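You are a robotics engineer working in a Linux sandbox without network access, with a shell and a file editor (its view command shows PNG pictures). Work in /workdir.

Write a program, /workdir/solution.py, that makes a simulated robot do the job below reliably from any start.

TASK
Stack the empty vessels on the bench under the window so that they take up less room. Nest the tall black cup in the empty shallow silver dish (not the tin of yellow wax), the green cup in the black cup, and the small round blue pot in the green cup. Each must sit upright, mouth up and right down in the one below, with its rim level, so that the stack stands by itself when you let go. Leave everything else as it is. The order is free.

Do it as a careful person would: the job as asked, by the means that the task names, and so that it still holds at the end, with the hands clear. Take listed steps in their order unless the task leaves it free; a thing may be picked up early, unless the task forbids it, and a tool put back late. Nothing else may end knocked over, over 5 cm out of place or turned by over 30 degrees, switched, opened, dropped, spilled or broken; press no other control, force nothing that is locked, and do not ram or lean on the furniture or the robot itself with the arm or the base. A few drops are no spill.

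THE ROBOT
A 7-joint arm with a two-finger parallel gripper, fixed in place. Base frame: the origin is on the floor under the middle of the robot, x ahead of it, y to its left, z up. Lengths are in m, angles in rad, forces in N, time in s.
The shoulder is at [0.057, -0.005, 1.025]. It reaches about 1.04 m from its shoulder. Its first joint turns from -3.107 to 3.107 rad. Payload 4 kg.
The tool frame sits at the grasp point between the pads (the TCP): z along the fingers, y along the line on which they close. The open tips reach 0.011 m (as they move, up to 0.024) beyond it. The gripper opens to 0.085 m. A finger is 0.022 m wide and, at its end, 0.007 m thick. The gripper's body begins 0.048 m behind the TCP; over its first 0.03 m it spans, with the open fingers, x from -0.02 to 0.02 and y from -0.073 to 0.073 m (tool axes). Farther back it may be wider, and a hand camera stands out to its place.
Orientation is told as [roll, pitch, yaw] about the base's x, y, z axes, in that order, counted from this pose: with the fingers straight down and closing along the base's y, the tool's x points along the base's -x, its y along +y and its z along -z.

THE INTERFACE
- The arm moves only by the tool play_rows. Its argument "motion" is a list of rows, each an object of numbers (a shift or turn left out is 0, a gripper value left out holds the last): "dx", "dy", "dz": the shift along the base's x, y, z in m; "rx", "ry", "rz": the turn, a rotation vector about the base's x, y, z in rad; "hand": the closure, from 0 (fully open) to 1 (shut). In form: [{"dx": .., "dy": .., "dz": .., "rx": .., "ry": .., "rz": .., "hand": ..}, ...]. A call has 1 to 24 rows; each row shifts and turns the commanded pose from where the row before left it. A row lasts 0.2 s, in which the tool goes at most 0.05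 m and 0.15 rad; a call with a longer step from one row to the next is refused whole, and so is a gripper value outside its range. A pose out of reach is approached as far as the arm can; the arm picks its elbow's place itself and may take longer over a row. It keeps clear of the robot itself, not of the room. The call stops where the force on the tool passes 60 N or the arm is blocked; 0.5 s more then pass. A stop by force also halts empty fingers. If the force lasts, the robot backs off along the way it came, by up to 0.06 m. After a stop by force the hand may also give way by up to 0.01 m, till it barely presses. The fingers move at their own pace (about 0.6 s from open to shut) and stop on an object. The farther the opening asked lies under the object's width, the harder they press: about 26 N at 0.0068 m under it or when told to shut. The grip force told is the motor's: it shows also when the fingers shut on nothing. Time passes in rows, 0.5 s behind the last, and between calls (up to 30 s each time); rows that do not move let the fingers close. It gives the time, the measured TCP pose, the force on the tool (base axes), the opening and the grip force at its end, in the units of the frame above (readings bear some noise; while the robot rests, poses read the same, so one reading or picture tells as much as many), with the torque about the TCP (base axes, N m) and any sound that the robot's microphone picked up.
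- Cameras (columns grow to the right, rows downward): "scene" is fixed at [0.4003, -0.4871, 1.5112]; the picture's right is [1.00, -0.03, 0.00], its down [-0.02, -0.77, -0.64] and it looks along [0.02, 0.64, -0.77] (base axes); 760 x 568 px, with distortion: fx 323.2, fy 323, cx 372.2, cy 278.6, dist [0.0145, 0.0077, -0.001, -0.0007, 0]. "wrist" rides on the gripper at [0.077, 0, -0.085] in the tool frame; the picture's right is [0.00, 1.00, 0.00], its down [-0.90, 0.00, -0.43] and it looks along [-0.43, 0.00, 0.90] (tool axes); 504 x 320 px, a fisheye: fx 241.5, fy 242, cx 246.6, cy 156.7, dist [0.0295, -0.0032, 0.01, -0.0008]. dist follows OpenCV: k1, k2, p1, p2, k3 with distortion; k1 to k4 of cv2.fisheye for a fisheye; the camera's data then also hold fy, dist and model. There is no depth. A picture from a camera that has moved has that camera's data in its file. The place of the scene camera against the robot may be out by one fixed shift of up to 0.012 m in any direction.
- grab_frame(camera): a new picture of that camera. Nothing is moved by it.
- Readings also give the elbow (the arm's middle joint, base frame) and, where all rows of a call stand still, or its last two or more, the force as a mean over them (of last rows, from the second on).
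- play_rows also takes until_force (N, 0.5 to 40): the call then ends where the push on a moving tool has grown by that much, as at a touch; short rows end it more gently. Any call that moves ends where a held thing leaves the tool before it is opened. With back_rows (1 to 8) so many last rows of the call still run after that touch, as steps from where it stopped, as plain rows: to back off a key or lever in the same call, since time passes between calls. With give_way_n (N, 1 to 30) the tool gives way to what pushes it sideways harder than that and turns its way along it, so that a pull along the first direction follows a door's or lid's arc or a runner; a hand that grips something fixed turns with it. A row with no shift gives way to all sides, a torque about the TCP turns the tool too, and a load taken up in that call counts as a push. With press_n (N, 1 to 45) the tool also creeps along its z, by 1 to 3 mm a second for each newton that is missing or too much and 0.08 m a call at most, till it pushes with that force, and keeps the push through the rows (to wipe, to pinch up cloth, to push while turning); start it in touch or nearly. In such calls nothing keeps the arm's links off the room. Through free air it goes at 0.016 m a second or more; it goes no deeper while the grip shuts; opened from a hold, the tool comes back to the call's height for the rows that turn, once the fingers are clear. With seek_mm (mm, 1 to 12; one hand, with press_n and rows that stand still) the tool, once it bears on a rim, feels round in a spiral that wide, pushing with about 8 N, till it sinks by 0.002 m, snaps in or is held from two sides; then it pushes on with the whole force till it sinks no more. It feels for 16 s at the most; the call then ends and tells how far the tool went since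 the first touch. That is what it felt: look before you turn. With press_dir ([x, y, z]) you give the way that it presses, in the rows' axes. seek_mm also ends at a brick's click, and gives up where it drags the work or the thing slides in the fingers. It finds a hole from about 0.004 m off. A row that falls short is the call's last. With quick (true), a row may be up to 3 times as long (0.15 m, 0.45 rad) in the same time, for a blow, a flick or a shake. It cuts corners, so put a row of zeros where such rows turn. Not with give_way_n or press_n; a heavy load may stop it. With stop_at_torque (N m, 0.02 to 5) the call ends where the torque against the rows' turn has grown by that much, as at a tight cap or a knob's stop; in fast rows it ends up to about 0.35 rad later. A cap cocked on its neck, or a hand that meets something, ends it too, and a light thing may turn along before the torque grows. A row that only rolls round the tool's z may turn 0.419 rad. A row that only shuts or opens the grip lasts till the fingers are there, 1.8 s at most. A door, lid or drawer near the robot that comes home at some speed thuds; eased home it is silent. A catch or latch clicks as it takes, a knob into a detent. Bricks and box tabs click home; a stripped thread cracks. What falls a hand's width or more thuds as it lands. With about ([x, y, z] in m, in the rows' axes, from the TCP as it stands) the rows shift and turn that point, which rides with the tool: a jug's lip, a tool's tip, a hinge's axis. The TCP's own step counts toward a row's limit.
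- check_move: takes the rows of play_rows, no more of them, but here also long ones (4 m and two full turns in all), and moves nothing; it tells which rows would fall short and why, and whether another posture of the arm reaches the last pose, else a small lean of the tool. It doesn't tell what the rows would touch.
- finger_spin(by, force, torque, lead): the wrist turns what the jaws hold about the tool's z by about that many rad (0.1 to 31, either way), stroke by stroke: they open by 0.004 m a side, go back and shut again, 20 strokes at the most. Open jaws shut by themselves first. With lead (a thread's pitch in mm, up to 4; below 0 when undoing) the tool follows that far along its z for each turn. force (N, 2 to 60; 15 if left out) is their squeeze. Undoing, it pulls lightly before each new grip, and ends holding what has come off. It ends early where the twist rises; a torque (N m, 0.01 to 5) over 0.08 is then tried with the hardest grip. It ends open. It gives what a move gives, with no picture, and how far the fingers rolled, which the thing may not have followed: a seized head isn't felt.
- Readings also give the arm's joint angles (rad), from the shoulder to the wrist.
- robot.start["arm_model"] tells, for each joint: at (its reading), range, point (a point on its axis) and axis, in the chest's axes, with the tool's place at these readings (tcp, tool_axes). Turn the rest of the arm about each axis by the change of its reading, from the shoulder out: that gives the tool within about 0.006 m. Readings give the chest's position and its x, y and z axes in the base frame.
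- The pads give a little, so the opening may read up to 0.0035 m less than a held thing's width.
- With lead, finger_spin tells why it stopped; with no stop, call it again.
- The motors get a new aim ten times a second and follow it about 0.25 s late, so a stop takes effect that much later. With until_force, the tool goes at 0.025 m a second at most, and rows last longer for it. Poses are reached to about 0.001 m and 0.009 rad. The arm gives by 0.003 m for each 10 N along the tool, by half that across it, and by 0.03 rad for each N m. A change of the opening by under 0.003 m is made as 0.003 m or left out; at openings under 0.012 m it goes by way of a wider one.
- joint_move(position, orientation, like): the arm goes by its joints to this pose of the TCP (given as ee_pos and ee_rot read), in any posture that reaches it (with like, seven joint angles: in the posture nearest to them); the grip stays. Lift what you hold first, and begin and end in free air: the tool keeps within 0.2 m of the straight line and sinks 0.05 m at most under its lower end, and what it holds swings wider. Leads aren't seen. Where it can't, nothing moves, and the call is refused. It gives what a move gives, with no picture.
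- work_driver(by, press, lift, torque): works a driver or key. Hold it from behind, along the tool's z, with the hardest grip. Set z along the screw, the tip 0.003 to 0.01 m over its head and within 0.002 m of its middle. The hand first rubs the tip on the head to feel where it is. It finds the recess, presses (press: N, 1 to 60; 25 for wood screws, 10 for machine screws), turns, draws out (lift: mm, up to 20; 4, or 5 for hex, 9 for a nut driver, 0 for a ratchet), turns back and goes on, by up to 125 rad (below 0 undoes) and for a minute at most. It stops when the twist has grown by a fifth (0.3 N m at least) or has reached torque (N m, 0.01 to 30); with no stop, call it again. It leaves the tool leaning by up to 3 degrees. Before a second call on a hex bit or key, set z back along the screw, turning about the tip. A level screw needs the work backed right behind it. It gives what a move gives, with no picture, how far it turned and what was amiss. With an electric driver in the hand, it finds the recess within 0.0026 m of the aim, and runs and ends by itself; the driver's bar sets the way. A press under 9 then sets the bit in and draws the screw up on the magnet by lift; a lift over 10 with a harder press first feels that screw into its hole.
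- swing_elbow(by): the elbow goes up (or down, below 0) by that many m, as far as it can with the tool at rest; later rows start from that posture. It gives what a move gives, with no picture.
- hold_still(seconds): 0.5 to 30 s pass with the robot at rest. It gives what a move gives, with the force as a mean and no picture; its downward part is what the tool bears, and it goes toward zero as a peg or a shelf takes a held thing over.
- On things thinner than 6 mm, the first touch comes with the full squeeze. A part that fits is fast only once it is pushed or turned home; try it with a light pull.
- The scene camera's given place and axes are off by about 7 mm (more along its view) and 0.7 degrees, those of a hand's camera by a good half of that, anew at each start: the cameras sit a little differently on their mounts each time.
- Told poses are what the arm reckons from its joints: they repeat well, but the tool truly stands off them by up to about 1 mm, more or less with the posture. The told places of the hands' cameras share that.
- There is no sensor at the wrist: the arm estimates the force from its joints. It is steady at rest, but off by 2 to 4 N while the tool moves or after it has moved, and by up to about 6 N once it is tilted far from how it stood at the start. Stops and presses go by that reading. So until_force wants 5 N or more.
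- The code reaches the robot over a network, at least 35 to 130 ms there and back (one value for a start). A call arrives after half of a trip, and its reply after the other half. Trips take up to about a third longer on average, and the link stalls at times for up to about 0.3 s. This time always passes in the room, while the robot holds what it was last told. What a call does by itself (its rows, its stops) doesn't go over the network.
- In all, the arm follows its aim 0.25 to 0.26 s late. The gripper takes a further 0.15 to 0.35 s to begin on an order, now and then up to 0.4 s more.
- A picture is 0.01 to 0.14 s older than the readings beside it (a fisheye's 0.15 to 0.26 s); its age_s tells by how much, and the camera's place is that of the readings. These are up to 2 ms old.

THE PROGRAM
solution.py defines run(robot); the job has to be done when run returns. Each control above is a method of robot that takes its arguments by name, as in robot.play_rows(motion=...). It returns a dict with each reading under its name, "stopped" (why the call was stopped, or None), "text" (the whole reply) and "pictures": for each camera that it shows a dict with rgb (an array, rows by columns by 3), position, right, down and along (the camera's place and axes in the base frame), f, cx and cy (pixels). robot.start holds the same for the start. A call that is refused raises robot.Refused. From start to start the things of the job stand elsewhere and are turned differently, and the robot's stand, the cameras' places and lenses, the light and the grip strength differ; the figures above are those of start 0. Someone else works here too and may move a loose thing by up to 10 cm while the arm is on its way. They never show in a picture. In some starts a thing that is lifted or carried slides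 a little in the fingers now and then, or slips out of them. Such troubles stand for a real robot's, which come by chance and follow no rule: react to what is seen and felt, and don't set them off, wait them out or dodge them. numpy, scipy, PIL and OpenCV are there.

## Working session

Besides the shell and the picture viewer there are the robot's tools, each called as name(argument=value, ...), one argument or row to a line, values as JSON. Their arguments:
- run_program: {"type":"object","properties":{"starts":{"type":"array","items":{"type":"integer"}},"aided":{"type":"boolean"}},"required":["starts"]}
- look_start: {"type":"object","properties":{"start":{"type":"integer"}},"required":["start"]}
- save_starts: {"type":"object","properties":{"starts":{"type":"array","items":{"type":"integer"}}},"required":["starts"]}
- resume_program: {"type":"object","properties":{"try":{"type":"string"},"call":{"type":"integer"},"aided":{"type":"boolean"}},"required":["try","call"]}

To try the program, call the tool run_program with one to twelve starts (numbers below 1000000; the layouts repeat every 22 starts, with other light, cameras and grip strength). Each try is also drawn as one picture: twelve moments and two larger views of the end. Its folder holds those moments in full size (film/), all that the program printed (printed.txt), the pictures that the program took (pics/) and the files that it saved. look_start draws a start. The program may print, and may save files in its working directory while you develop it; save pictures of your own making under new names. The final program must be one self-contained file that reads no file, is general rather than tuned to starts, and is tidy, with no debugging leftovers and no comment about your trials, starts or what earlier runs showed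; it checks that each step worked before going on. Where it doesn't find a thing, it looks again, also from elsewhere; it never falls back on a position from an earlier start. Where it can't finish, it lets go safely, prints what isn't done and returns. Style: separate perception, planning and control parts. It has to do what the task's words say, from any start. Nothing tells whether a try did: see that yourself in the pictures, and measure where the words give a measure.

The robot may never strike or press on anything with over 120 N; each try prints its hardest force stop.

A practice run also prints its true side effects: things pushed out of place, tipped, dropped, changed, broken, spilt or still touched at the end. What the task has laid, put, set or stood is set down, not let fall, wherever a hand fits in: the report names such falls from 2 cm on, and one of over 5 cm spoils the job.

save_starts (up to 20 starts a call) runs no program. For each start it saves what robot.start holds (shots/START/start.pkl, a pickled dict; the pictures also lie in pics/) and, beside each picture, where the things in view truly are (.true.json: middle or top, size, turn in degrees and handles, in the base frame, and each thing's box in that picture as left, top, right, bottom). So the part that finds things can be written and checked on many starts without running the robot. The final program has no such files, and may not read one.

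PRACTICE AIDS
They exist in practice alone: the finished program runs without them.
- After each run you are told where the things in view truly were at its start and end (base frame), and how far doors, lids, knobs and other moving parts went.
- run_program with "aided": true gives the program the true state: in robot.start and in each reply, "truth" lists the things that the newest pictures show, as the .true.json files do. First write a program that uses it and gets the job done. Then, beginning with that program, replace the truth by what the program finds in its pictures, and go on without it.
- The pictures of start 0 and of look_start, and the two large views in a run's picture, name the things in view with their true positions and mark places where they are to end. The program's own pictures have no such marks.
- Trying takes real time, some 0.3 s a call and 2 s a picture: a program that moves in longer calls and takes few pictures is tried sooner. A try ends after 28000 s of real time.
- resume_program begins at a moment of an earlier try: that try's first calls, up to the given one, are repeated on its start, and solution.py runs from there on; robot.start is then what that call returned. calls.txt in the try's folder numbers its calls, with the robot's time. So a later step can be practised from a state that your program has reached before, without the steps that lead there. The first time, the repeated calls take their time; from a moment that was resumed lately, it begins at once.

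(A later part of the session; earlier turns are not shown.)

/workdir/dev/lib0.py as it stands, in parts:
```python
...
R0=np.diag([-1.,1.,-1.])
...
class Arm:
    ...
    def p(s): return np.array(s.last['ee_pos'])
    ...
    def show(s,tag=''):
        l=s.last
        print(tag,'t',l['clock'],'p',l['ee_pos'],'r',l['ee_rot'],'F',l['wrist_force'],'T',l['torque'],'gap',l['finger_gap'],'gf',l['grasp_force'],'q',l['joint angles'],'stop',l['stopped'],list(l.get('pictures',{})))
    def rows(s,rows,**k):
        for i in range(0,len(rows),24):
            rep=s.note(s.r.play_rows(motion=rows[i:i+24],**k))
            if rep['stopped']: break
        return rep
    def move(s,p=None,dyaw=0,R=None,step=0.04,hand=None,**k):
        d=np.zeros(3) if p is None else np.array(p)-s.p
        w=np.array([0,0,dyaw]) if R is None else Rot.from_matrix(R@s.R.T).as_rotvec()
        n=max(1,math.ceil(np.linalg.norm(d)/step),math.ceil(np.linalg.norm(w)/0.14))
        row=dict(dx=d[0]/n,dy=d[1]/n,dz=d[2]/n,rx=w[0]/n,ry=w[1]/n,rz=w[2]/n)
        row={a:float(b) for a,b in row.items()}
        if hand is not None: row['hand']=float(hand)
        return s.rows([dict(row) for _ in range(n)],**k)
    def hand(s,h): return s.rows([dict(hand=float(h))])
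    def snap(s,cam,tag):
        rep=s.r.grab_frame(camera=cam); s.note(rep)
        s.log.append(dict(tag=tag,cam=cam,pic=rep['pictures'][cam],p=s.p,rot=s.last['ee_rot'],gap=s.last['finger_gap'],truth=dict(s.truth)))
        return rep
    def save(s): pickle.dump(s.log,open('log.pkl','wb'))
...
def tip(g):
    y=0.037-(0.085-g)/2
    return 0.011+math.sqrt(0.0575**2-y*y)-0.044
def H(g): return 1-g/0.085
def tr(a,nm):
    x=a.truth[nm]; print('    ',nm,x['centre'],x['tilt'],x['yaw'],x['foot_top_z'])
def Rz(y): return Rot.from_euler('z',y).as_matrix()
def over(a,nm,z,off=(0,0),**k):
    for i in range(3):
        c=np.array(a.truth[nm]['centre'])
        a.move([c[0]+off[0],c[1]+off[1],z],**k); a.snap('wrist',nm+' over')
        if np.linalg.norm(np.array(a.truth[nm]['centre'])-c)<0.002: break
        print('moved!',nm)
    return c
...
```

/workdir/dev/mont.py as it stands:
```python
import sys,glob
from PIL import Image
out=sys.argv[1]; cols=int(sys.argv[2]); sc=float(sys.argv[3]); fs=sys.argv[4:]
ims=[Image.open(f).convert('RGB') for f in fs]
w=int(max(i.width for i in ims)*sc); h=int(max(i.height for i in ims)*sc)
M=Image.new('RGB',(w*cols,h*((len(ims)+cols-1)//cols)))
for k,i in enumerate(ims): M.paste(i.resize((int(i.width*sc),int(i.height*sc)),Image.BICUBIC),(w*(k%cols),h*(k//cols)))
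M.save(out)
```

run_program(
  starts=[0],
  aided=true,
)

```text
start 0: the program ran to its end; ended at 57 s after 51 calls; force stops 0; side effects: trowel tub is still touched; picture: runs/005_start0/film.png
truly, at the start (base frame, m): mixing cup middle [0.403, 0.228, 0.955], turned -121.0 degrees; hard oil dish middle [0.527, -0.022, 0.918], turned 0.0 degrees; plaster cup middle [0.412, -0.215, 0.945], turned -74.0 degrees; back box middle [0.375, -0.348, 0.923], turned -123.0 degrees
truly, at the end (base frame, m): mixing cup middle [0.403, 0.228, 0.955], turned -121.0 degrees; hard oil dish middle [0.527, -0.022, 0.918], turned 0.0 degrees; plaster cup middle [0.412, -0.215, 1.067], turned -72.0 degrees; back box middle [0.376, -0.348, 0.923], turned -122.0 degrees; oil brush middle [0.64, -0.24, 0.908], turned -86.0 degrees; wax sponge middle [0.64, -0.46, 0.916]; open wax tin middle [0.8, -0.14, 0.914], turned -90.0 degrees
in t 4.8 [0.3774, -0.3493, 0.9616] [-0.018, 0.005, 0.993] F [-0.8, 0.1, 17.4] gap 0.0353 gf 1.0  
open 0.044 t 6.5 [0.3774, -0.3492, 0.9613] [-0.023, 0.004, 0.991] F [-1.4, -1.2, 1.6] gap 0.0439 gf 0.0  
     back box [0.376, -0.348, 0.923] 1 -123.0 [0.9, 0.946]
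open 0.048 t 7.5 [0.3774, -0.3492, 0.9617] [-0.023, 0.004, 0.991] F [-0.8, -1.1, 2.3] gap 0.0491 gf 0.0  
     back box [0.377, -0.349, 0.923] 0 -123.0 [0.9, 0.945]
open 0.052 t 8.8 [0.3774, -0.3492, 0.9616] [-0.023, 0.004, 0.991] F [-0.6, -1.3, 1.1] gap 0.0533 gf 0.2  
     back box [0.377, -0.349, 0.923] 0 -123.0 [0.901, 0.946]
lift t 10.0 [0.3756, -0.3477, 0.9716] [0.0, -0.002, 0.991] F [-0.1, -0.4, 0.5] gap 0.0533 gf 0.1  
     back box [0.375, -0.347, 0.934] 1 -122.0 [0.911, 0.957]
     back box [0.375, -0.347, 0.934] 1 -122.0 [0.911, 0.957]
down t 15.7 [0.3761, -0.3479, 0.9603] [0.003, -0.002, 0.991] F [-0.3, 1.4, 16.9] gap 0.0497 gf 2.8  
probe 0.064 t 27.1 [0.4128, -0.215, 0.9696] [-0.003, 0.0, 0.99] F [-0.5, 0.3, 0.9] gap 0.0635 gf 0.0 stopped in row 13: the force on the tool changed by as much  
   tip depth 0.038429403288692265
     plaster cup [0.412, -0.215, 0.945] 0 -74.0 [0.9, 0.991]
probe 0.047 t 33.3 [0.4126, -0.2157, 0.9696] [-0.002, 0.0, 0.99] F [-0.1, -1.9, 1.0] gap 0.0472 gf 0.1 stopped in row 12: the force on the tool changed by as much  
   tip depth 0.04200998077274887
     plaster cup [0.414, -0.217, 0.945] 0 -71.0 [0.9, 0.99]
probe 0.030 t 39.5 [0.4127, -0.2158, 0.9636] [-0.003, 0.0, 0.99] F [0.9, -0.3, 0.4] gap 0.0295 gf 0.1 stopped in row 13: the force on the tool changed by as much  
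   tip depth 0.05010978751503126
     plaster cup [0.413, -0.215, 0.945] 0 -72.0 [0.9, 0.991]
probe 0.000 t 46.5 [0.413, -0.215, 0.9462] [-0.004, 0.0, 0.989] F [0.4, -1.4, 0.2] gap 0.0 gf 16.4 stopped in row 17: the force on the tool changed by as much  
   tip depth 0.06803635208501668
     plaster cup [0.413, -0.215, 0.945] 0 -72.0 [0.9, 0.991]
in green t 51.1 [0.4136, -0.2153, 0.9804] [0.0, 0.002, 0.993] F [-0.2, -1.1, 3.6] gap 0.0704 gf 0.0  
open t 52.2 [0.4135, -0.2153, 0.979] [0.0, 0.002, 0.993] F [-1.0, -1.1, 0.3] gap 0.0857 gf 0.0  
     plaster cup [0.413, -0.215, 0.97] 0 -72.0 [0.924, 1.015]
```

```bash
cd /workdir; d=$(ls -d runs/* | tail -1); cat $d/printed.txt; python3 dev/mont.py dev/a.png 4 1 $(ls $d/pics/*wrist.png | tail -n +2)
```

```text
in t 4.8 [0.3774, -0.3493, 0.9616] [-0.018, 0.005, 0.993] F [-0.8, 0.1, 17.4] gap 0.0353 gf 1.0  
open 0.044 t 6.5 [0.3774, -0.3492, 0.9613] [-0.023, 0.004, 0.991] F [-1.4, -1.2, 1.6] gap 0.0439 gf 0.0  
     back box [0.376, -0.348, 0.923] 1 -123.0 [0.9, 0.946]
open 0.048 t 7.5 [0.3774, -0.3492, 0.9617] [-0.023, 0.004, 0.991] F [-0.8, -1.1, 2.3] gap 0.0491 gf 0.0  
     back box [0.377, -0.349, 0.923] 0 -123.0 [0.9, 0.945]
open 0.052 t 8.8 [0.3774, -0.3492, 0.9616] [-0.023, 0.004, 0.991] F [-0.6, -1.3, 1.1] gap 0.0533 gf 0.2  
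     back box [0.377, -0.349, 0.923] 0 -123.0 [0.901, 0.946]
lift t 10.0 [0.3756, -0.3477, 0.9716] [0.0, -0.002, 0.991] F [-0.1, -0.4, 0.5] gap 0.0533 gf 0.1  
     back box [0.375, -0.347, 0.934] 1 -122.0 [0.911, 0.957]
     back box [0.375, -0.347, 0.934] 1 -122.0 [0.911, 0.957]
down t 15.7 [0.3761, -0.3479, 0.9603] [0.003, -0.002, 0.991] F [-0.3, 1.4, 16.9] gap 0.0497 gf 2.8  
probe 0.064 t 27.1 [0.4128, -0.215, 0.9696] [-0.003, 0.0, 0.99] F [-0.5, 0.3, 0.9] gap 0.0635 gf 0.0 stopped in row 13: the force on the tool changed by as much  
   tip depth 0.038429403288692265
     plaster cup [0.412, -0.215, 0.945] 0 -74.0 [0.9, 0.991]
probe 0.047 t 33.3 [0.4126, -0.2157, 0.9696] [-0.002, 0.0, 0.99] F [-0.1, -1.9, 1.0] gap 0.0472 gf 0.1 stopped in row 12: the force on the tool changed by as much  
   tip depth 0.04200998077274887
     plaster cup [0.414, -0.217, 0.945] 0 -71.0 [0.9, 0.99]
probe 0.030 t 39.5 [0.4127, -0.2158, 0.9636] [-0.003, 0.0, 0.99] F [0.9, -0.3, 0.4] gap 0.0295 gf 0.1 stopped in row 13: the force on the tool changed by as much  
   tip depth 0.05010978751503126
     plaster cup [0.413, -0.215, 0.945] 0 -72.0 [0.9, 0.991]
probe 0.000 t 46.5 [0.413, -0.215, 0.9462] [-0.004, 0.0, 0.989] F [0.4, -1.4, 0.2] gap 0.0 gf 16.4 stopped in row 17: the force on the tool changed by as much  
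   tip depth 0.06803635208501668
     plaster cup [0.413, -0.215, 0.945] 0 -72.0 [0.9, 0.991]
in green t 51.1 [0.4136, -0.2153, 0.9804] [0.0, 0.002, 0.993] F [-0.2, -1.1, 3.6] gap 0.0704 gf 0.0  
open t 52.2 [0.4135, -0.2153, 0.979] [0.0, 0.002, 0.993] F [-1.0, -1.1, 0.3] gap 0.0857 gf 0.0  
     plaster cup [0.413, -0.215, 0.97] 0 -72.0 [0.924, 1.015]
```

View /workdir/dev/a.png

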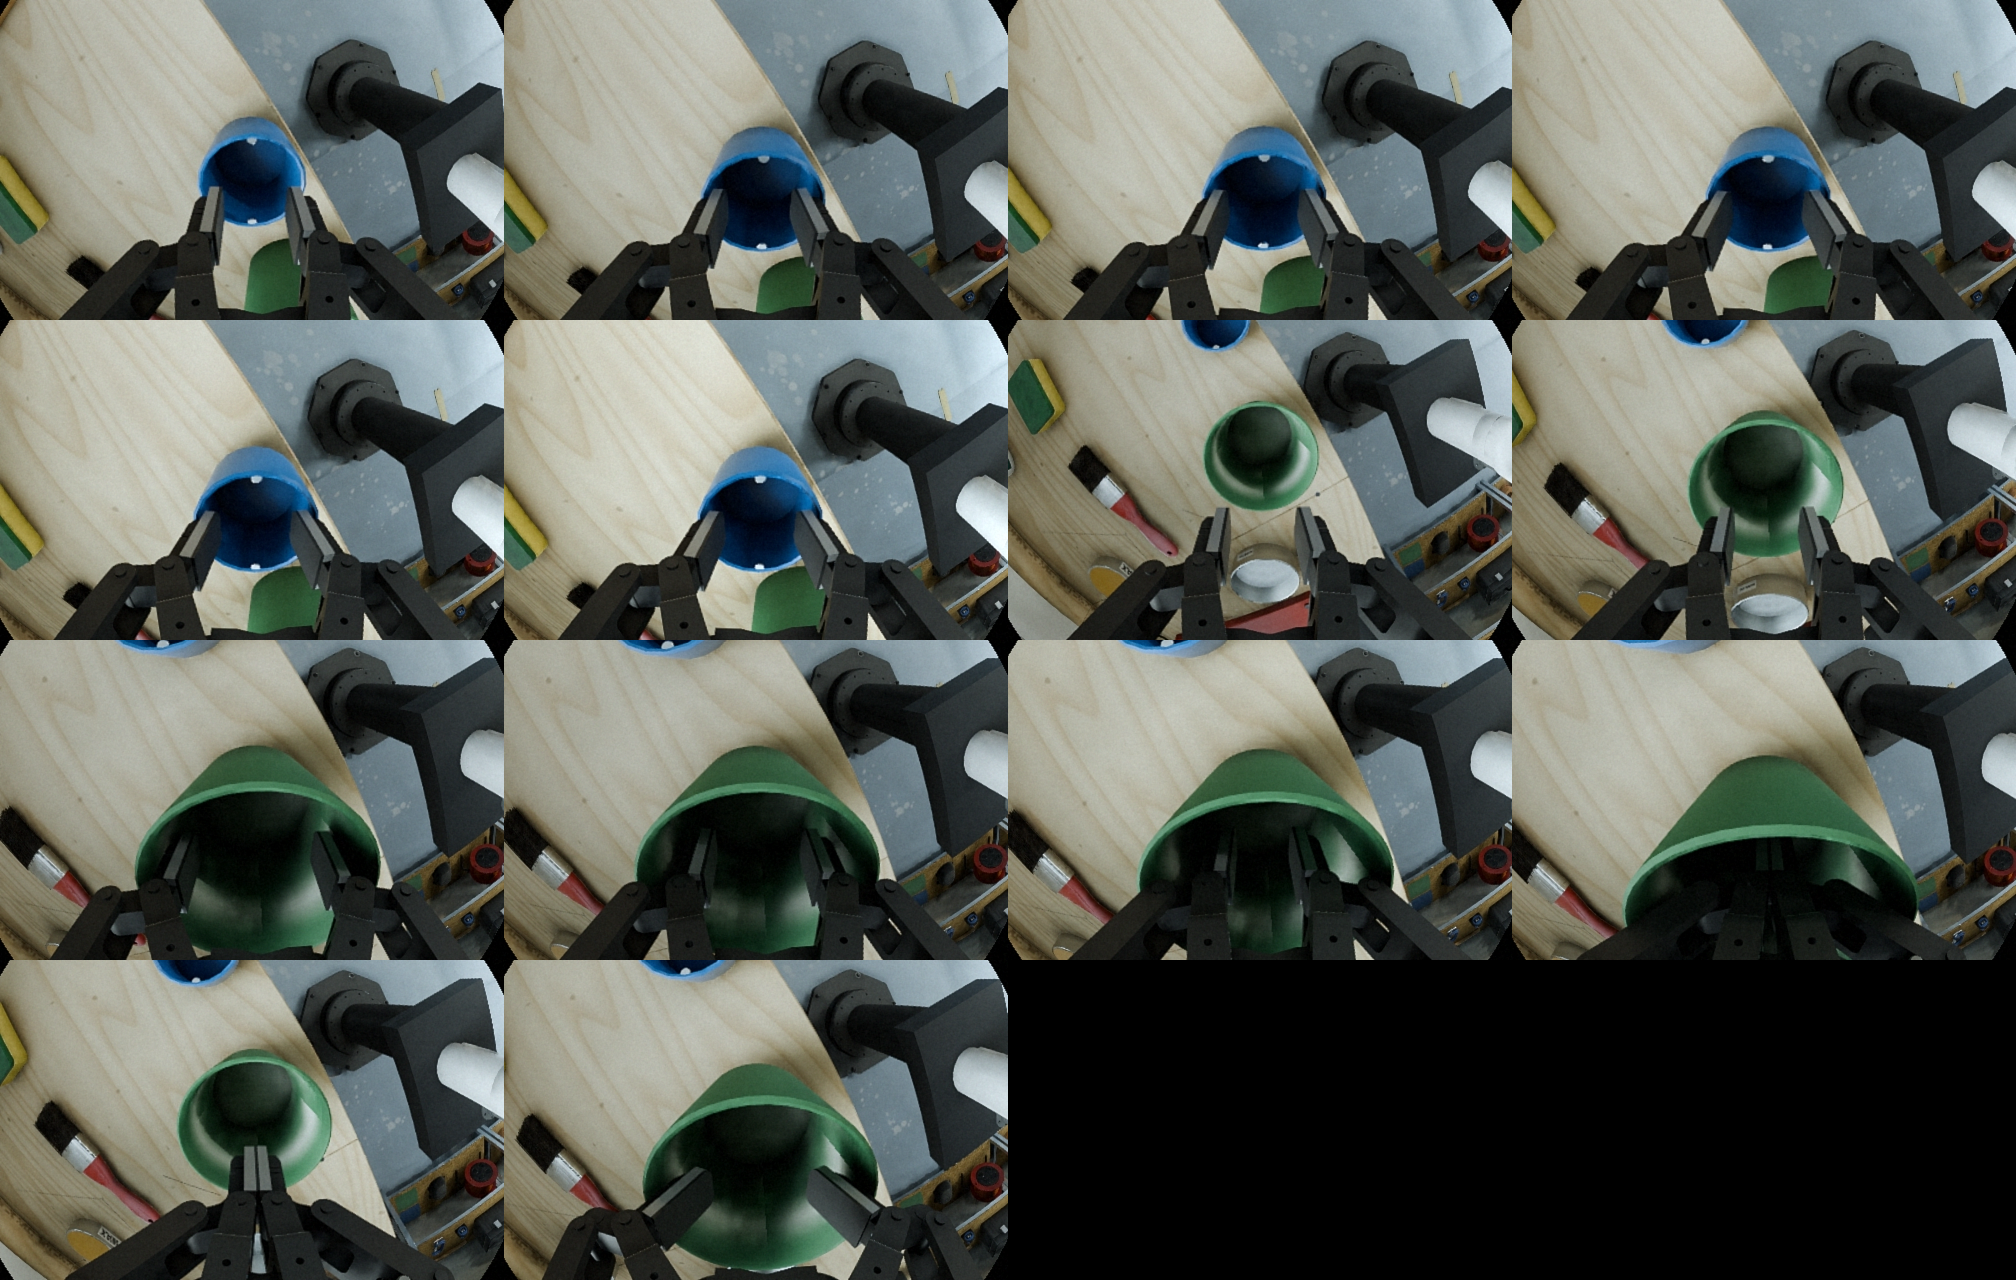

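```bash
cd /workdir; cat dev/lib0.py > solution.py; cat >> solution.py <<'E'
def run(robot):
    a=Arm(robot)
    for nm,h,dst,g0,g1,dep in (('mixing cup',0.11,'hard oil dish',0.055,0.085,0.025),('plaster cup',0.09,'mixing cup',0.05,0.08,0.025),('back box',0.045,'plaster cup',0.02,0.042,0.015)):
        top=0.9+h
        c=np.array(a.truth[nm]['centre'])
        az=math.atan2(c[1],c[0]-0.06)
        yaw=az+1.57 if nm!='back box' else math.radians(57)
        a.move([c[0],c[1],1.12],dyaw=yaw-a.yaw,hand=H(g0)); c=over(a,nm,1.1); c=over(a,nm,top+0.04)
        a.move([c[0],c[1],top+tip(g0+0.012)-dep],step=0.01,until_force=6); a.show('in')
        a.hand(H(g1)); a.show('open'); a.snap('wrist','g'); tr(a,nm)
        z0=a.p[2]
        a.move(a.p+[0,0,0.03],step=0.015); a.show('lift'); a.snap('wrist',nm+' lifted'); tr(a,nm)
        zt=a.truth[dst]['foot_top_z'][1]
        zc=z0+max(zt,1.015)-0.9+0.02
        a.move([c[0],c[1],zc]); 
        d=np.array(a.truth[dst]['centre']); az=math.atan2(d[1],d[0]-0.06)
        a.move([d[0],d[1],zc],dyaw=az+1.57-a.yaw,step=0.03); a.snap('wrist','above'); a.snap('scene','above'); tr(a,nm); tr(a,dst)
        d=np.array(a.truth[dst]['centre']); e=np.array(a.truth[nm]['centre'])
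        t=a.p+d-e
        a.move([t[0],t[1],z0+zt-0.9+0.01]); a.show('over'); a.snap('wrist','above'); tr(a,nm)
        a.move([t[0],t[1],z0-0.005],step=0.008,until_force=6); a.show('down'); a.snap('wrist','down'); tr(a,nm); tr(a,dst)
        a.hand(H(g0)); a.show('rel'); a.snap('wrist','rel'); tr(a,nm); tr(a,dst)
        a.move([t[0],t[1],1.1]); a.snap('wrist','after'); tr(a,nm); tr(a,dst)
    a.save()
E
```

```text
(no output)
```

run_program(
  starts=[0],
  aided=true,
)

```text
start 0: the program ran to its end; ended at 66 s after 66 calls; force stops 0; side effects: mixer head is still touched; picture: runs/006_start0/film.png
truly, at the start (base frame, m): mixing cup middle [0.403, 0.228, 0.955], turned -121.0 degrees; hard oil dish middle [0.527, -0.022, 0.918], turned 0.0 degrees; plaster cup middle [0.412, -0.215, 0.945], turned -74.0 degrees; back box middle [0.375, -0.348, 0.923], turned -123.0 degrees
truly, at the end (base frame, m): mixing cup middle [0.527, -0.02, 0.959], turned -158.0 degrees; hard oil dish middle [0.527, -0.022, 0.918], turned 0.0 degrees; plaster cup middle [0.527, -0.021, 0.98], turned -45.0 degrees; back box middle [0.377, -0.348, 0.923], turned -122.0 degrees; filler mixer speed dial middle [0.72, 0.122, 0.98], turned to 0.0 degrees (shut 0.0, open 150.0); filler mixer head middle [0.659, 0.2, 1.392], slid to 0.0018 (shut 0.0, open 0.17); filler mixer cord middle [0.893, 0.086, 0.932]; filler mixer plug middle [0.949, 0.05, 1.03], turned -90.0 degrees; open wax tin middle [0.8, -0.14, 0.914], turned -90.0 degrees; oil brush middle [0.64, -0.24, 0.908], turned -86.0 degrees
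truly, parts that move: mixer paddle turns from 0 (shut) to 360 (open) degrees: 0 at the start, 0 to 0 on the way, 0 at the end; filler mixer speed dial turns from 0 (shut) to 150 (open) degrees: 0 at the start, 0 to 0 on the way, 0 at the end; filler mixer head slides from 0 (shut) to 170 (open) mm: 0 at the start, 0 to 1.8 on the way, 1.8 at the end; paint shaker stop button slides from 0 (shut) to 3 (open) mm: -0 at the start, -0 to -0 on the way, -0 at the end; paint shaker timer dial turns from 0 (shut) to 120 (open) degrees: 0 at the start, 0 to 0 on the way, 0 at the end; paint shaker start button slides from 0 (shut) to 3 (open) mm: -0 at the start, -0 to -0 on the way, -0 at the end
up [0.412, -0.215, 0.949] 1 -74.0 [0.903, 0.995]
lift t 33.2 [0.4124, -0.215, 1.0143] [-0.005, -0.002, 1.023] F [-0.1, -1.1, -1.1] gap 0.0805 gf 0.0  
     plaster cup [0.412, -0.215, 0.98] 1 -74.0 [0.934, 1.026]
     plaster cup [0.527, -0.02, 1.084] 1 -45.0 [1.038, 1.13]
     mixing cup [0.527, -0.02, 0.959] 0 -158.0 [0.904, 1.014]
over t 37.7 [0.527, -0.0206, 1.1073] [-0.004, -0.001, 1.524] F [0.1, -1.0, -0.9] gap 0.0805 gf 0.1  
     plaster cup [0.527, -0.02, 1.073] 1 -45.0 [1.027, 1.119]
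down t 42.4 [0.5277, -0.0206, 1.0148] [-0.007, -0.002, 1.524] F [-0.5, -0.8, 1.9] gap 0.0756 gf 0.0 stopped in row 14: the force on the tool changed by as much  
     plaster cup [0.528, -0.021, 0.981] 1 -45.0 [0.935, 1.026]
     mixing cup [0.527, -0.02, 0.959] 0 -158.0 [0.904, 1.014]
rel t 44.5 [0.5277, -0.0206, 1.0146] [0.002, -0.002, 1.524] F [-1.1, -1.2, 0.5] gap 0.0504 gf 0.2  
     plaster cup [0.527, -0.021, 0.98] 1 -45.0 [0.935, 1.026]
     mixing cup [0.527, -0.02, 0.959] 0 -158.0 [0.904, 1.014]
     plaster cup [0.527, -0.021, 0.98] 1 -45.0 [0.935, 1.026]
     mixing cup [0.527, -0.02, 0.959] 0 -158.0 [0.904, 1.014]
in t 52.2 [0.3749, -0.3485, 0.9534] [0.0, -0.002, 0.999] F [0.2, -1.1, 0.6] gap 0.0203 gf 0.0  
open t 54.1 [0.3749, -0.3485, 0.9537] [0.0, -0.002, 0.999] F [0.1, -1.1, 0.6] gap 0.0364 gf 0.0  
     back box [0.375, -0.349, 0.923] 0 -123.0 [0.9, 0.945]
lift t 55.9 [0.3751, -0.348, 0.9831] [0.0, -0.002, 0.999] F [-0.2, -1.0, -0.5] gap 0.0425 gf 0.1  
     back box [0.377, -0.348, 0.923] 0 -122.0 [0.9, 0.945]
     back box [0.377, -0.348, 0.923] 0 -122.0 [0.9, 0.945]
     plaster cup [0.527, -0.021, 0.98] 1 -45.0 [0.935, 1.026]
over t 62.0 [0.5906, 0.097, 1.0984] [-0.005, 0.012, 1.497] F [0.4, 0.1, 0.0] gap 0.0425 gf 0.0 stopped in row 6: the arm was blocked; the commanded pose is 
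     back box [0.377, -0.348, 0.923] 0 -122.0 [0.9, 0.945]
down t 63.8 [0.6013, 0.0973, 1.0974] [-0.033, 0.009, 1.461] F [-0.1, 0.5, 0.4] gap 0.0425 gf 0.0 stopped in row 4: the arm was blocked (hand on something out 
     back box [0.377, -0.348, 0.923] 0 -122.0 [0.9, 0.945]
     plaster cup [0.527, -0.021, 0.98] 1 -45.0 [0.935, 1.026]
rel t 65.3 [0.601, 0.0969, 1.0973] [-0.03, 0.01, 1.468] F [-0.9, -1.6, 0.5] gap 0.0203 gf 0.2  
     back box [0.377, -0.348, 0.923] 0 -122.0 [0.9, 0.945]
     plaster cup [0.527, -0.021, 0.98] 1 -45.0 [0.935, 1.026]
     back box [0.377, -0.348, 0.923] 0 -122.0 [0.9, 0.945]
     plaster cup [0.527, -0.021, 0.98] 1 -45.0 [0.935, 1.026]
```

```bash
cd /workdir; d=$(ls -d runs/* | tail -1); cat $d/printed.txt | head -20; python3 dev/mont.py dev/a.png 5 0.8 $(ls $d/pics/*wrist.png | tail -n +2)
```

```text
in t 9.5 [0.4022, 0.2282, 1.0025] [0.004, 0.0, 2.161] F [0.3, -1.0, 0.4] gap 0.0553 gf 0.0  
open t 10.8 [0.4022, 0.2281, 1.0023] [0.004, 0.0, 2.161] F [0.4, -1.0, -0.2] gap 0.0851 gf 0.0  
     mixing cup [0.401, 0.231, 0.959] 4 -121.0 [0.899, 1.019]
lift t 12.1 [0.4022, 0.2279, 1.0334] [0.002, 0.0, 2.161] F [0.7, 0.2, -1.0] gap 0.0851 gf 0.0  
     mixing cup [0.401, 0.231, 0.99] 4 -121.0 [0.93, 1.05]
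     mixing cup [0.528, -0.018, 1.094] 4 -158.0 [1.034, 1.154]
     hard oil dish [0.527, -0.022, 0.918] 0 0.0 [0.9, 0.936]
over t 17.3 [0.5261, -0.0246, 1.048] [0.0, -0.002, 1.524] F [0.8, 0.1, 0.2] gap 0.0851 gf 0.0  
     mixing cup [0.527, -0.021, 1.005] 4 -158.0 [0.945, 1.065]
down t 20.2 [0.5267, -0.0249, 1.0042] [0.0, -0.002, 1.524] F [0.2, -0.8, 0.5] gap 0.0857 gf 0.1 stopped in row 7: the force on the tool changed by as much a 
     mixing cup [0.527, -0.022, 0.961] 3 -158.0 [0.903, 1.019]
     hard oil dish [0.527, -0.022, 0.918] 0 0.0 [0.9, 0.936]
rel t 21.6 [0.5266, -0.0253, 1.0044] [0.0, -0.002, 1.522] F [-0.4, -0.2, 0.6] gap 0.0556 gf 0.0  
     mixing cup [0.527, -0.02, 0.959] 0 -158.0 [0.904, 1.014]
     hard oil dish [0.527, -0.022, 0.918] 0 0.0 [0.9, 0.936]
     mixing cup [0.527, -0.02, 0.959] 0 -158.0 [0.904, 1.014]
     hard oil dish [0.527, -0.022, 0.918] 0 0.0 [0.9, 0.936]
in t 30.7 [0.4124, -0.2154, 0.9834] [-0.003, -0.002, 1.023] F [-0.6, -0.3, 0.4] gap 0.0504 gf 0.1  
open t 32.0 [0.4119, -0.2154, 0.9834] [-0.003, -0.002, 1.023] F [-0.4, -0.5, -0.6] gap 0.0805 gf 0.0  
     plaster cup [0.412, -0.215, 0.949] 1 -74.0 [0.903, 0.995]
```

View /workdir/dev/a.png

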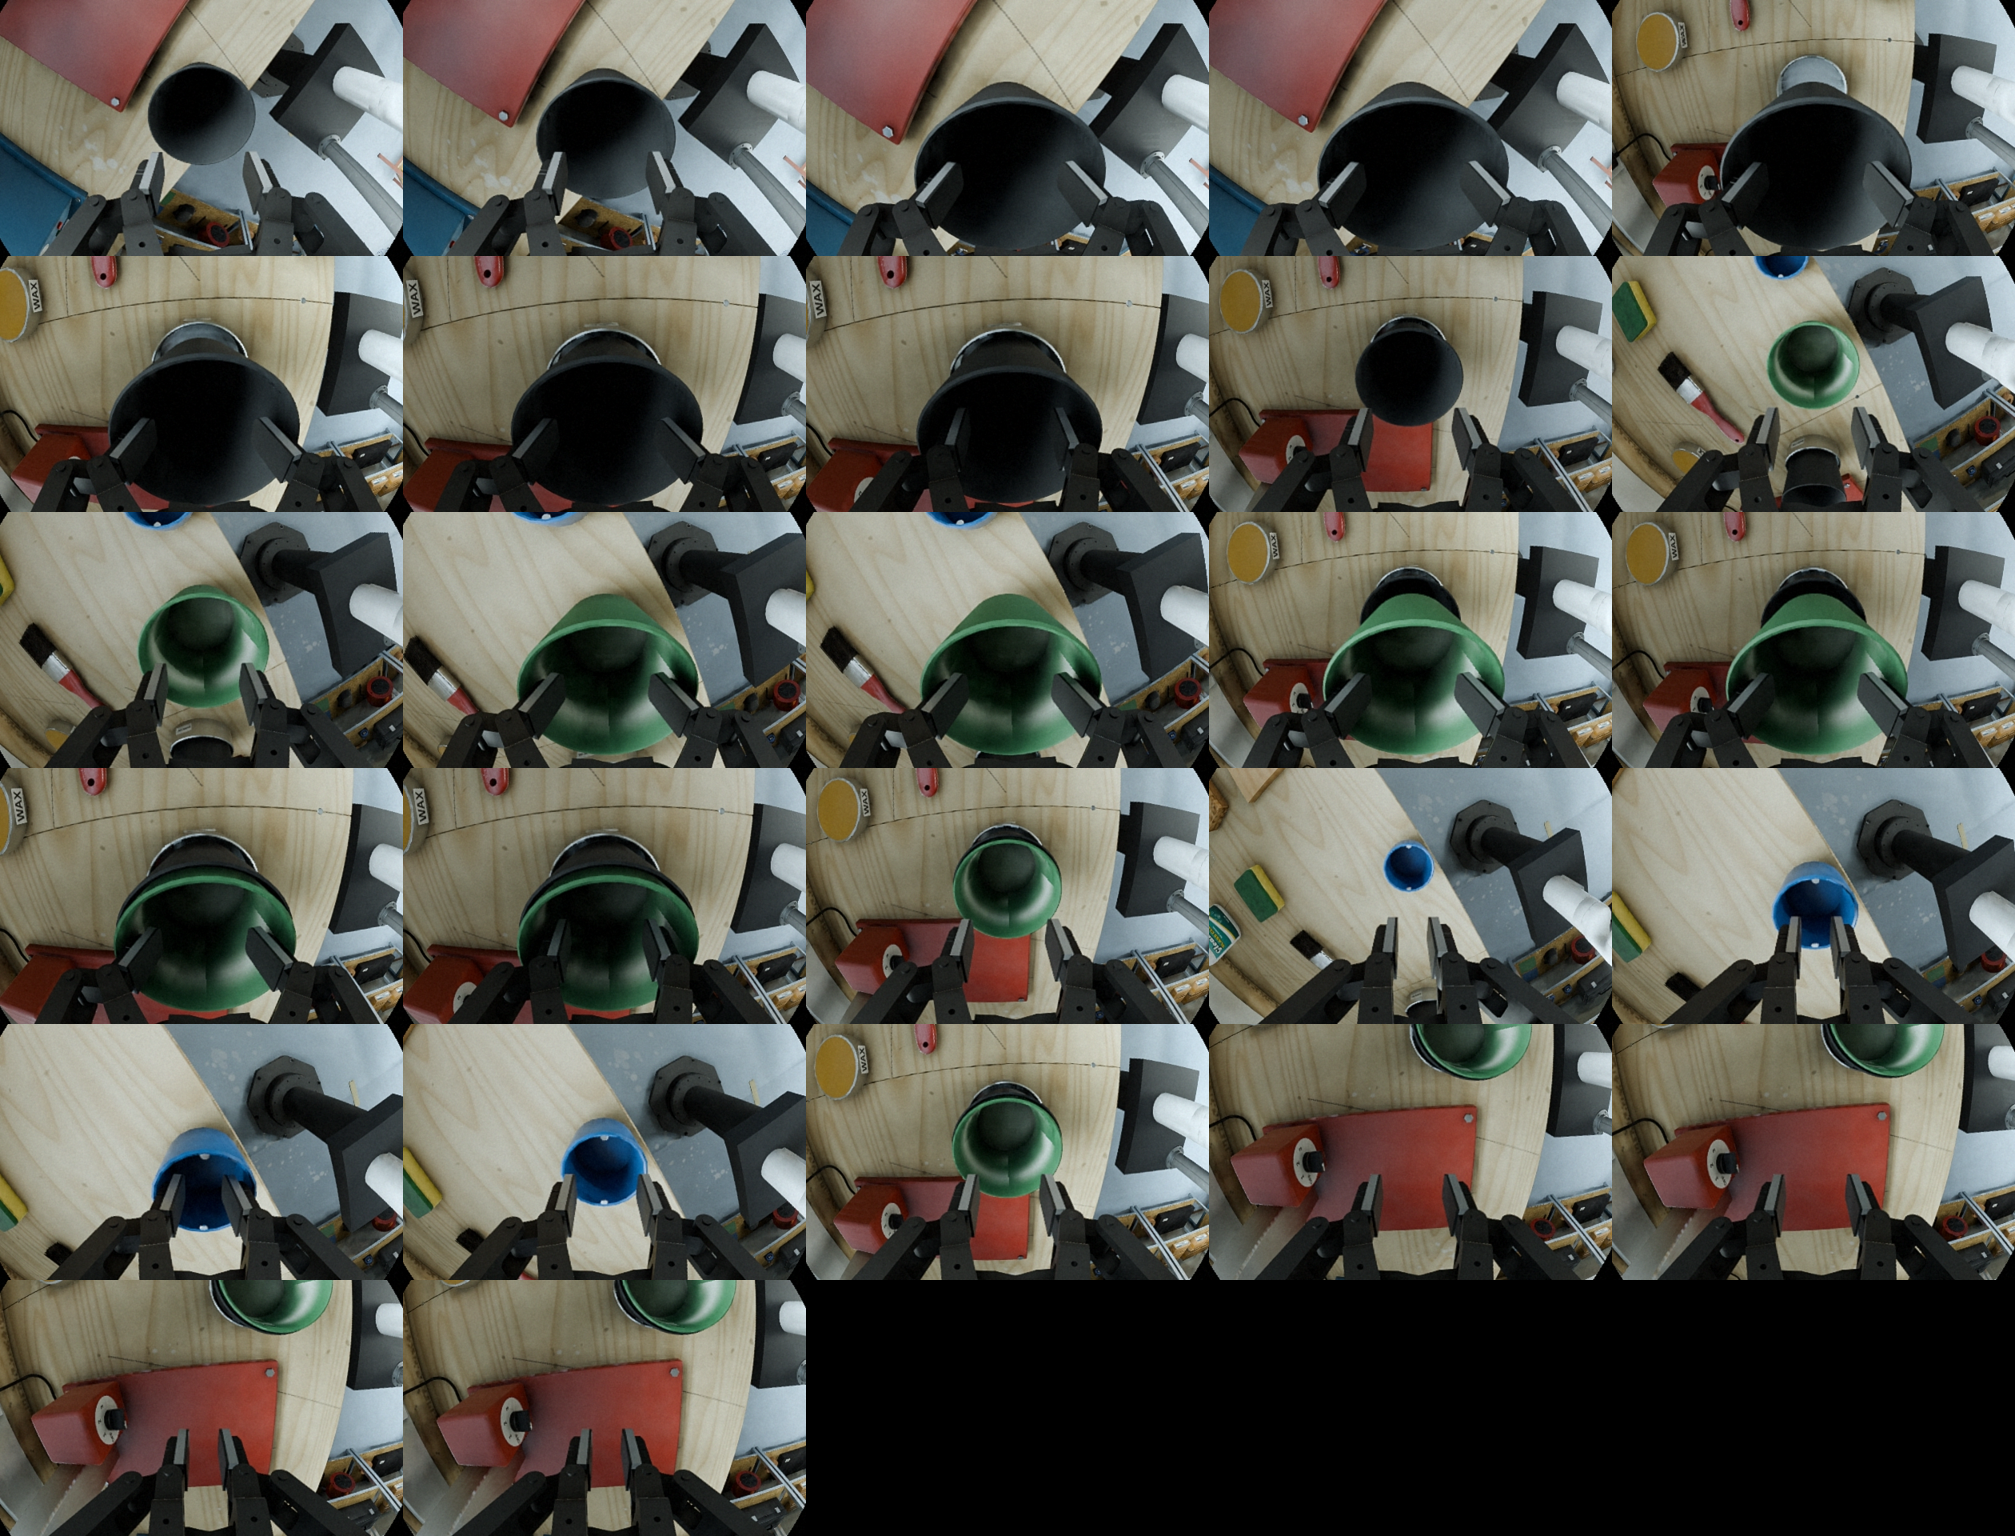

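```bash
cd /workdir; cat dev/lib0.py > solution.py; cat >> solution.py <<'E'
def run(robot):
    a=Arm(robot)
    for nm,h,dst,rm,al,dep in (('mixing cup',0.11,'hard oil dish',0.052,0.085,0.02),('plaster cup',0.09,'mixing cup',0.049,0.1,0.012),('back box',0.045,'plaster cup',0.031,0.0,0.010)):
        top=0.9+h
        c=np.array(a.truth[nm]['centre'])
        az=math.atan2(c[1],c[0]-0.06)
        yaw=az+1.57 if nm!='back box' else math.radians(57)
        a.move([c[0],c[1],1.12],R=Rz(yaw)@R0,hand=H(0.03)); c=over(a,nm,1.1)
        n=Rz(yaw)@np.array([0,1.,0])
        R=Rz(yaw)@Rot.from_euler('x',-al).as_matrix()@R0
        print(R[:,2],n)
        w=np.array([c[0],c[1],top-dep])+n*(rm-dep*al)-0.024*R[:,2]
        a.move(w-0.04*R[:,2],R=R); a.snap('wrist','pre'); tr(a,nm)
        a.move(w,R=R,step=0.01,until_force=6); a.show('in')
        a.hand(1); a.show('shut'); tr(a,nm); a.snap('wrist','g'); tr(a,nm)
        z0=a.p[2]
        a.move(a.p+[0,0,0.03],step=0.015); a.show('lift'); tr(a,nm); a.snap('wrist',nm+' lifted'); tr(a,nm)
        if a.truth[nm]['foot_top_z'][0]<0.91: return
        zt=a.truth[dst]['foot_top_z'][1]
        zc=z0+max(zt,1.015)-0.9+0.02
        a.move([a.p[0],a.p[1],zc]); 
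        d=np.array(a.truth[dst]['centre']); az=math.atan2(d[1],d[0]-0.06)
        dy=az+1.57-yaw; n=Rz(dy)@n
        a.move(np.array([d[0],d[1],zc])+n*rm,dyaw=dy,step=0.03); a.snap('wrist','above'); a.snap('scene','above'); tr(a,nm); tr(a,dst)
        d=np.array(a.truth[dst]['centre']); e=np.array(a.truth[nm]['centre'])
        if np.linalg.norm((d-e)[:2])>0.03: return
        t=a.p+d-e
        if nm=='back box': t-=n*0.005
        a.move([t[0],t[1],z0+zt-0.9+0.01]); a.show('over'); a.snap('wrist','above'); tr(a,nm)
        a.move([t[0],t[1],z0-0.005],step=0.008,until_force=6); a.show('down'); a.snap('wrist','down'); tr(a,nm); tr(a,dst)
        a.hand(H(0.008 if nm=='back box' else 0.015)); a.show('rel'); a.snap('wrist','rel'); tr(a,nm); tr(a,dst)
        a.move([t[0],t[1],1.1]); a.snap('wrist','after'); tr(a,nm); tr(a,dst)
        if nm=='plaster cup':
            c=np.array(a.truth[nm]['centre']); top=a.truth[nm]['foot_top_z'][1]
            a.move([c[0],c[1],1.1],R=Rz(az+1.57)@R0,hand=H(0.05))
            a.move([c[0],c[1],top-0.007],step=0.02); a.hand(H(0.08)); tr(a,nm)
            for i in range(8):
                a.rows([dict(rz=0.035)]*2,press_n=5); a.show('twist'); tr(a,nm); tr(a,dst)
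            a.hand(H(0.05)); a.move([c[0],c[1],1.1]); a.snap('wrist','after'); tr(a,nm); tr(a,dst)
    a.save()
E
```

```text
(no output)
```

run_program(
  starts=[0],
  aided=true,
)

```text
start 0: the program ran to its end; ended at 77 s after 80 calls; force stops 0; side effects: none; picture: runs/007_start0/film.png
truly, at the start (base frame, m): mixing cup middle [0.403, 0.228, 0.955], turned -121.0 degrees; hard oil dish middle [0.527, -0.022, 0.918], turned 0.0 degrees; plaster cup middle [0.412, -0.215, 0.945], turned -74.0 degrees; back box middle [0.375, -0.348, 0.923], turned -123.0 degrees
truly, at the end (base frame, m): mixing cup middle [0.527, -0.022, 0.959], turned -128.0 degrees; hard oil dish middle [0.528, -0.022, 0.918], turned 23.0 degrees; plaster cup middle [0.528, -0.022, 0.981], turned -14.0 degrees; back box middle [0.532, -0.023, 0.962], turned -85.0 degrees; mixer paddle middle [0.63, 0.2, 1.172], turned to 0.0 degrees (shut 0.0, open 360.0); filler mixer speed dial middle [0.72, 0.122, 0.98], turned to 0.0 degrees (shut 0.0, open 150.0); oil brush middle [0.64, -0.24, 0.908], turned -86.0 degrees; open wax tin middle [0.8, -0.14, 0.914], turned -90.0 degrees; filler mixer head middle [0.659, 0.2, 1.394], slid to 0.0 (shut 0.0, open 0.17); filler mixer cord middle [0.893, 0.086, 0.932]; filler mixer plug middle [0.949, 0.05, 1.03], turned -90.0 degrees
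truly, parts that move: mixer paddle turns from 0 (shut) to 360 (open) degrees: 0 at the start, 0 to 0 on the way, 0 at the end; filler mixer speed dial turns from 0 (shut) to 150 (open) degrees: 0 at the start, 0 to 0 on the way, 0 at the end; filler mixer head slides from 0 (shut) to 170 (open) mm: 0 at the start, 0 to 0 on the way, 0 at the end; paint shaker stop button slides from 0 (shut) to 3 (open) mm: -0 at the start, -0 to -0 on the way, -0 at the end; paint shaker timer dial turns from 0 (shut) to 120 (open) degrees: 0 at the start, 0 to 0 on the way, 0 at the end
] gap 0.0808 gf 0.0  
     plaster cup [0.528, -0.023, 0.981] 1 -26.0 [0.935, 1.027]
     mixing cup [0.528, -0.022, 0.959] 0 -140.0 [0.904, 1.014]
twist t 50.5 [0.5281, -0.0224, 1.0124] [-0.002, 0.002, 1.948] F [0.2, 0.2, 5.6] gap 0.0812 gf 0.0  
     plaster cup [0.528, -0.023, 0.981] 1 -22.0 [0.935, 1.027]
     mixing cup [0.527, -0.022, 0.959] 0 -136.0 [0.904, 1.014]
twist t 51.5 [0.5282, -0.022, 1.0125] [0.0, 0.002, 2.019] F [0.3, -0.7, 4.8] gap 0.0808 gf 0.1  
     plaster cup [0.528, -0.022, 0.981] 1 -18.0 [0.935, 1.027]
     mixing cup [0.528, -0.022, 0.959] 0 -132.0 [0.904, 1.014]
twist t 52.4 [0.528, -0.0222, 1.0125] [-0.002, 0.004, 2.084] F [-0.3, -0.8, 5.1] gap 0.0812 gf 0.0  
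     plaster cup [0.527, -0.023, 0.981] 1 -14.0 [0.935, 1.027]
     mixing cup [0.527, -0.022, 0.959] 0 -128.0 [0.904, 1.014]
     plaster cup [0.527, -0.023, 0.981] 1 -14.0 [0.935, 1.027]
     mixing cup [0.527, -0.022, 0.959] 0 -128.0 [0.904, 1.014]
[ 0.  0. -1.] [-0.83867057  0.54463904  0.        ]
     back box [0.375, -0.348, 0.923] 0 -123.0 [0.9, 0.945]
in t 61.7 [0.3495, -0.3316, 0.9597] [0.002, 0.003, 0.991] F [0.0, 1.0, 0.8] gap 0.0304 gf 0.1  
shut t 63.1 [0.3493, -0.3316, 0.9605] [-0.002, 0.004, 0.991] F [-0.1, 0.4, 2.4] gap 0.0076 gf 25.9  
     back box [0.374, -0.348, 0.923] 1 -123.0 [0.9, 0.946]
     back box [0.374, -0.348, 0.923] 1 -123.0 [0.9, 0.946]
lift t 64.3 [0.3489, -0.3311, 0.9902] [0.002, 0.004, 0.991] F [-0.9, 0.0, -0.3] gap 0.0076 gf 25.5  
     back box [0.373, -0.347, 0.952] 2 -123.0 [0.928, 0.976]
     back box [0.373, -0.347, 0.952] 2 -123.0 [0.928, 0.976]
     back box [0.525, -0.023, 1.068] 3 -86.0 [1.043, 1.093]
     plaster cup [0.527, -0.023, 0.981] 1 -14.0 [0.935, 1.027]
over t 69.5 [0.504, -0.0226, 1.0978] [0.004, 0.0, 1.52] F [-0.1, -0.7, 1.1] gap 0.0072 gf 25.6  
     back box [0.532, -0.024, 1.058] 4 -86.0 [1.033, 1.082]
down t 74.2 [0.5047, -0.0211, 1.008] [0.003, 0.0, 1.522] F [0.2, -1.0, -0.1] gap 0.0072 gf 26.0 stopped in row 13: the force on the tool changed by as much  
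     back box [0.533, -0.022, 0.968] 4 -86.0 [0.943, 0.993]
     plaster cup [0.528, -0.023, 0.981] 1 -14.0 [0.935, 1.027]
rel t 75.5 [0.5038, -0.021, 1.0085] [0.003, 0.0, 1.522] F [0.4, -1.0, 1.7] gap 0.0079 gf 0.0  
     back box [0.533, -0.022, 0.964] 1 -85.0 [0.94, 0.987]
     plaster cup [0.527, -0.022, 0.981] 1 -14.0 [0.935, 1.028]
     back box [0.532, -0.023, 0.962] 1 -85.0 [0.939, 0.986]
     plaster cup [0.528, -0.022, 0.981] 1 -14.0 [0.935, 1.027]
```

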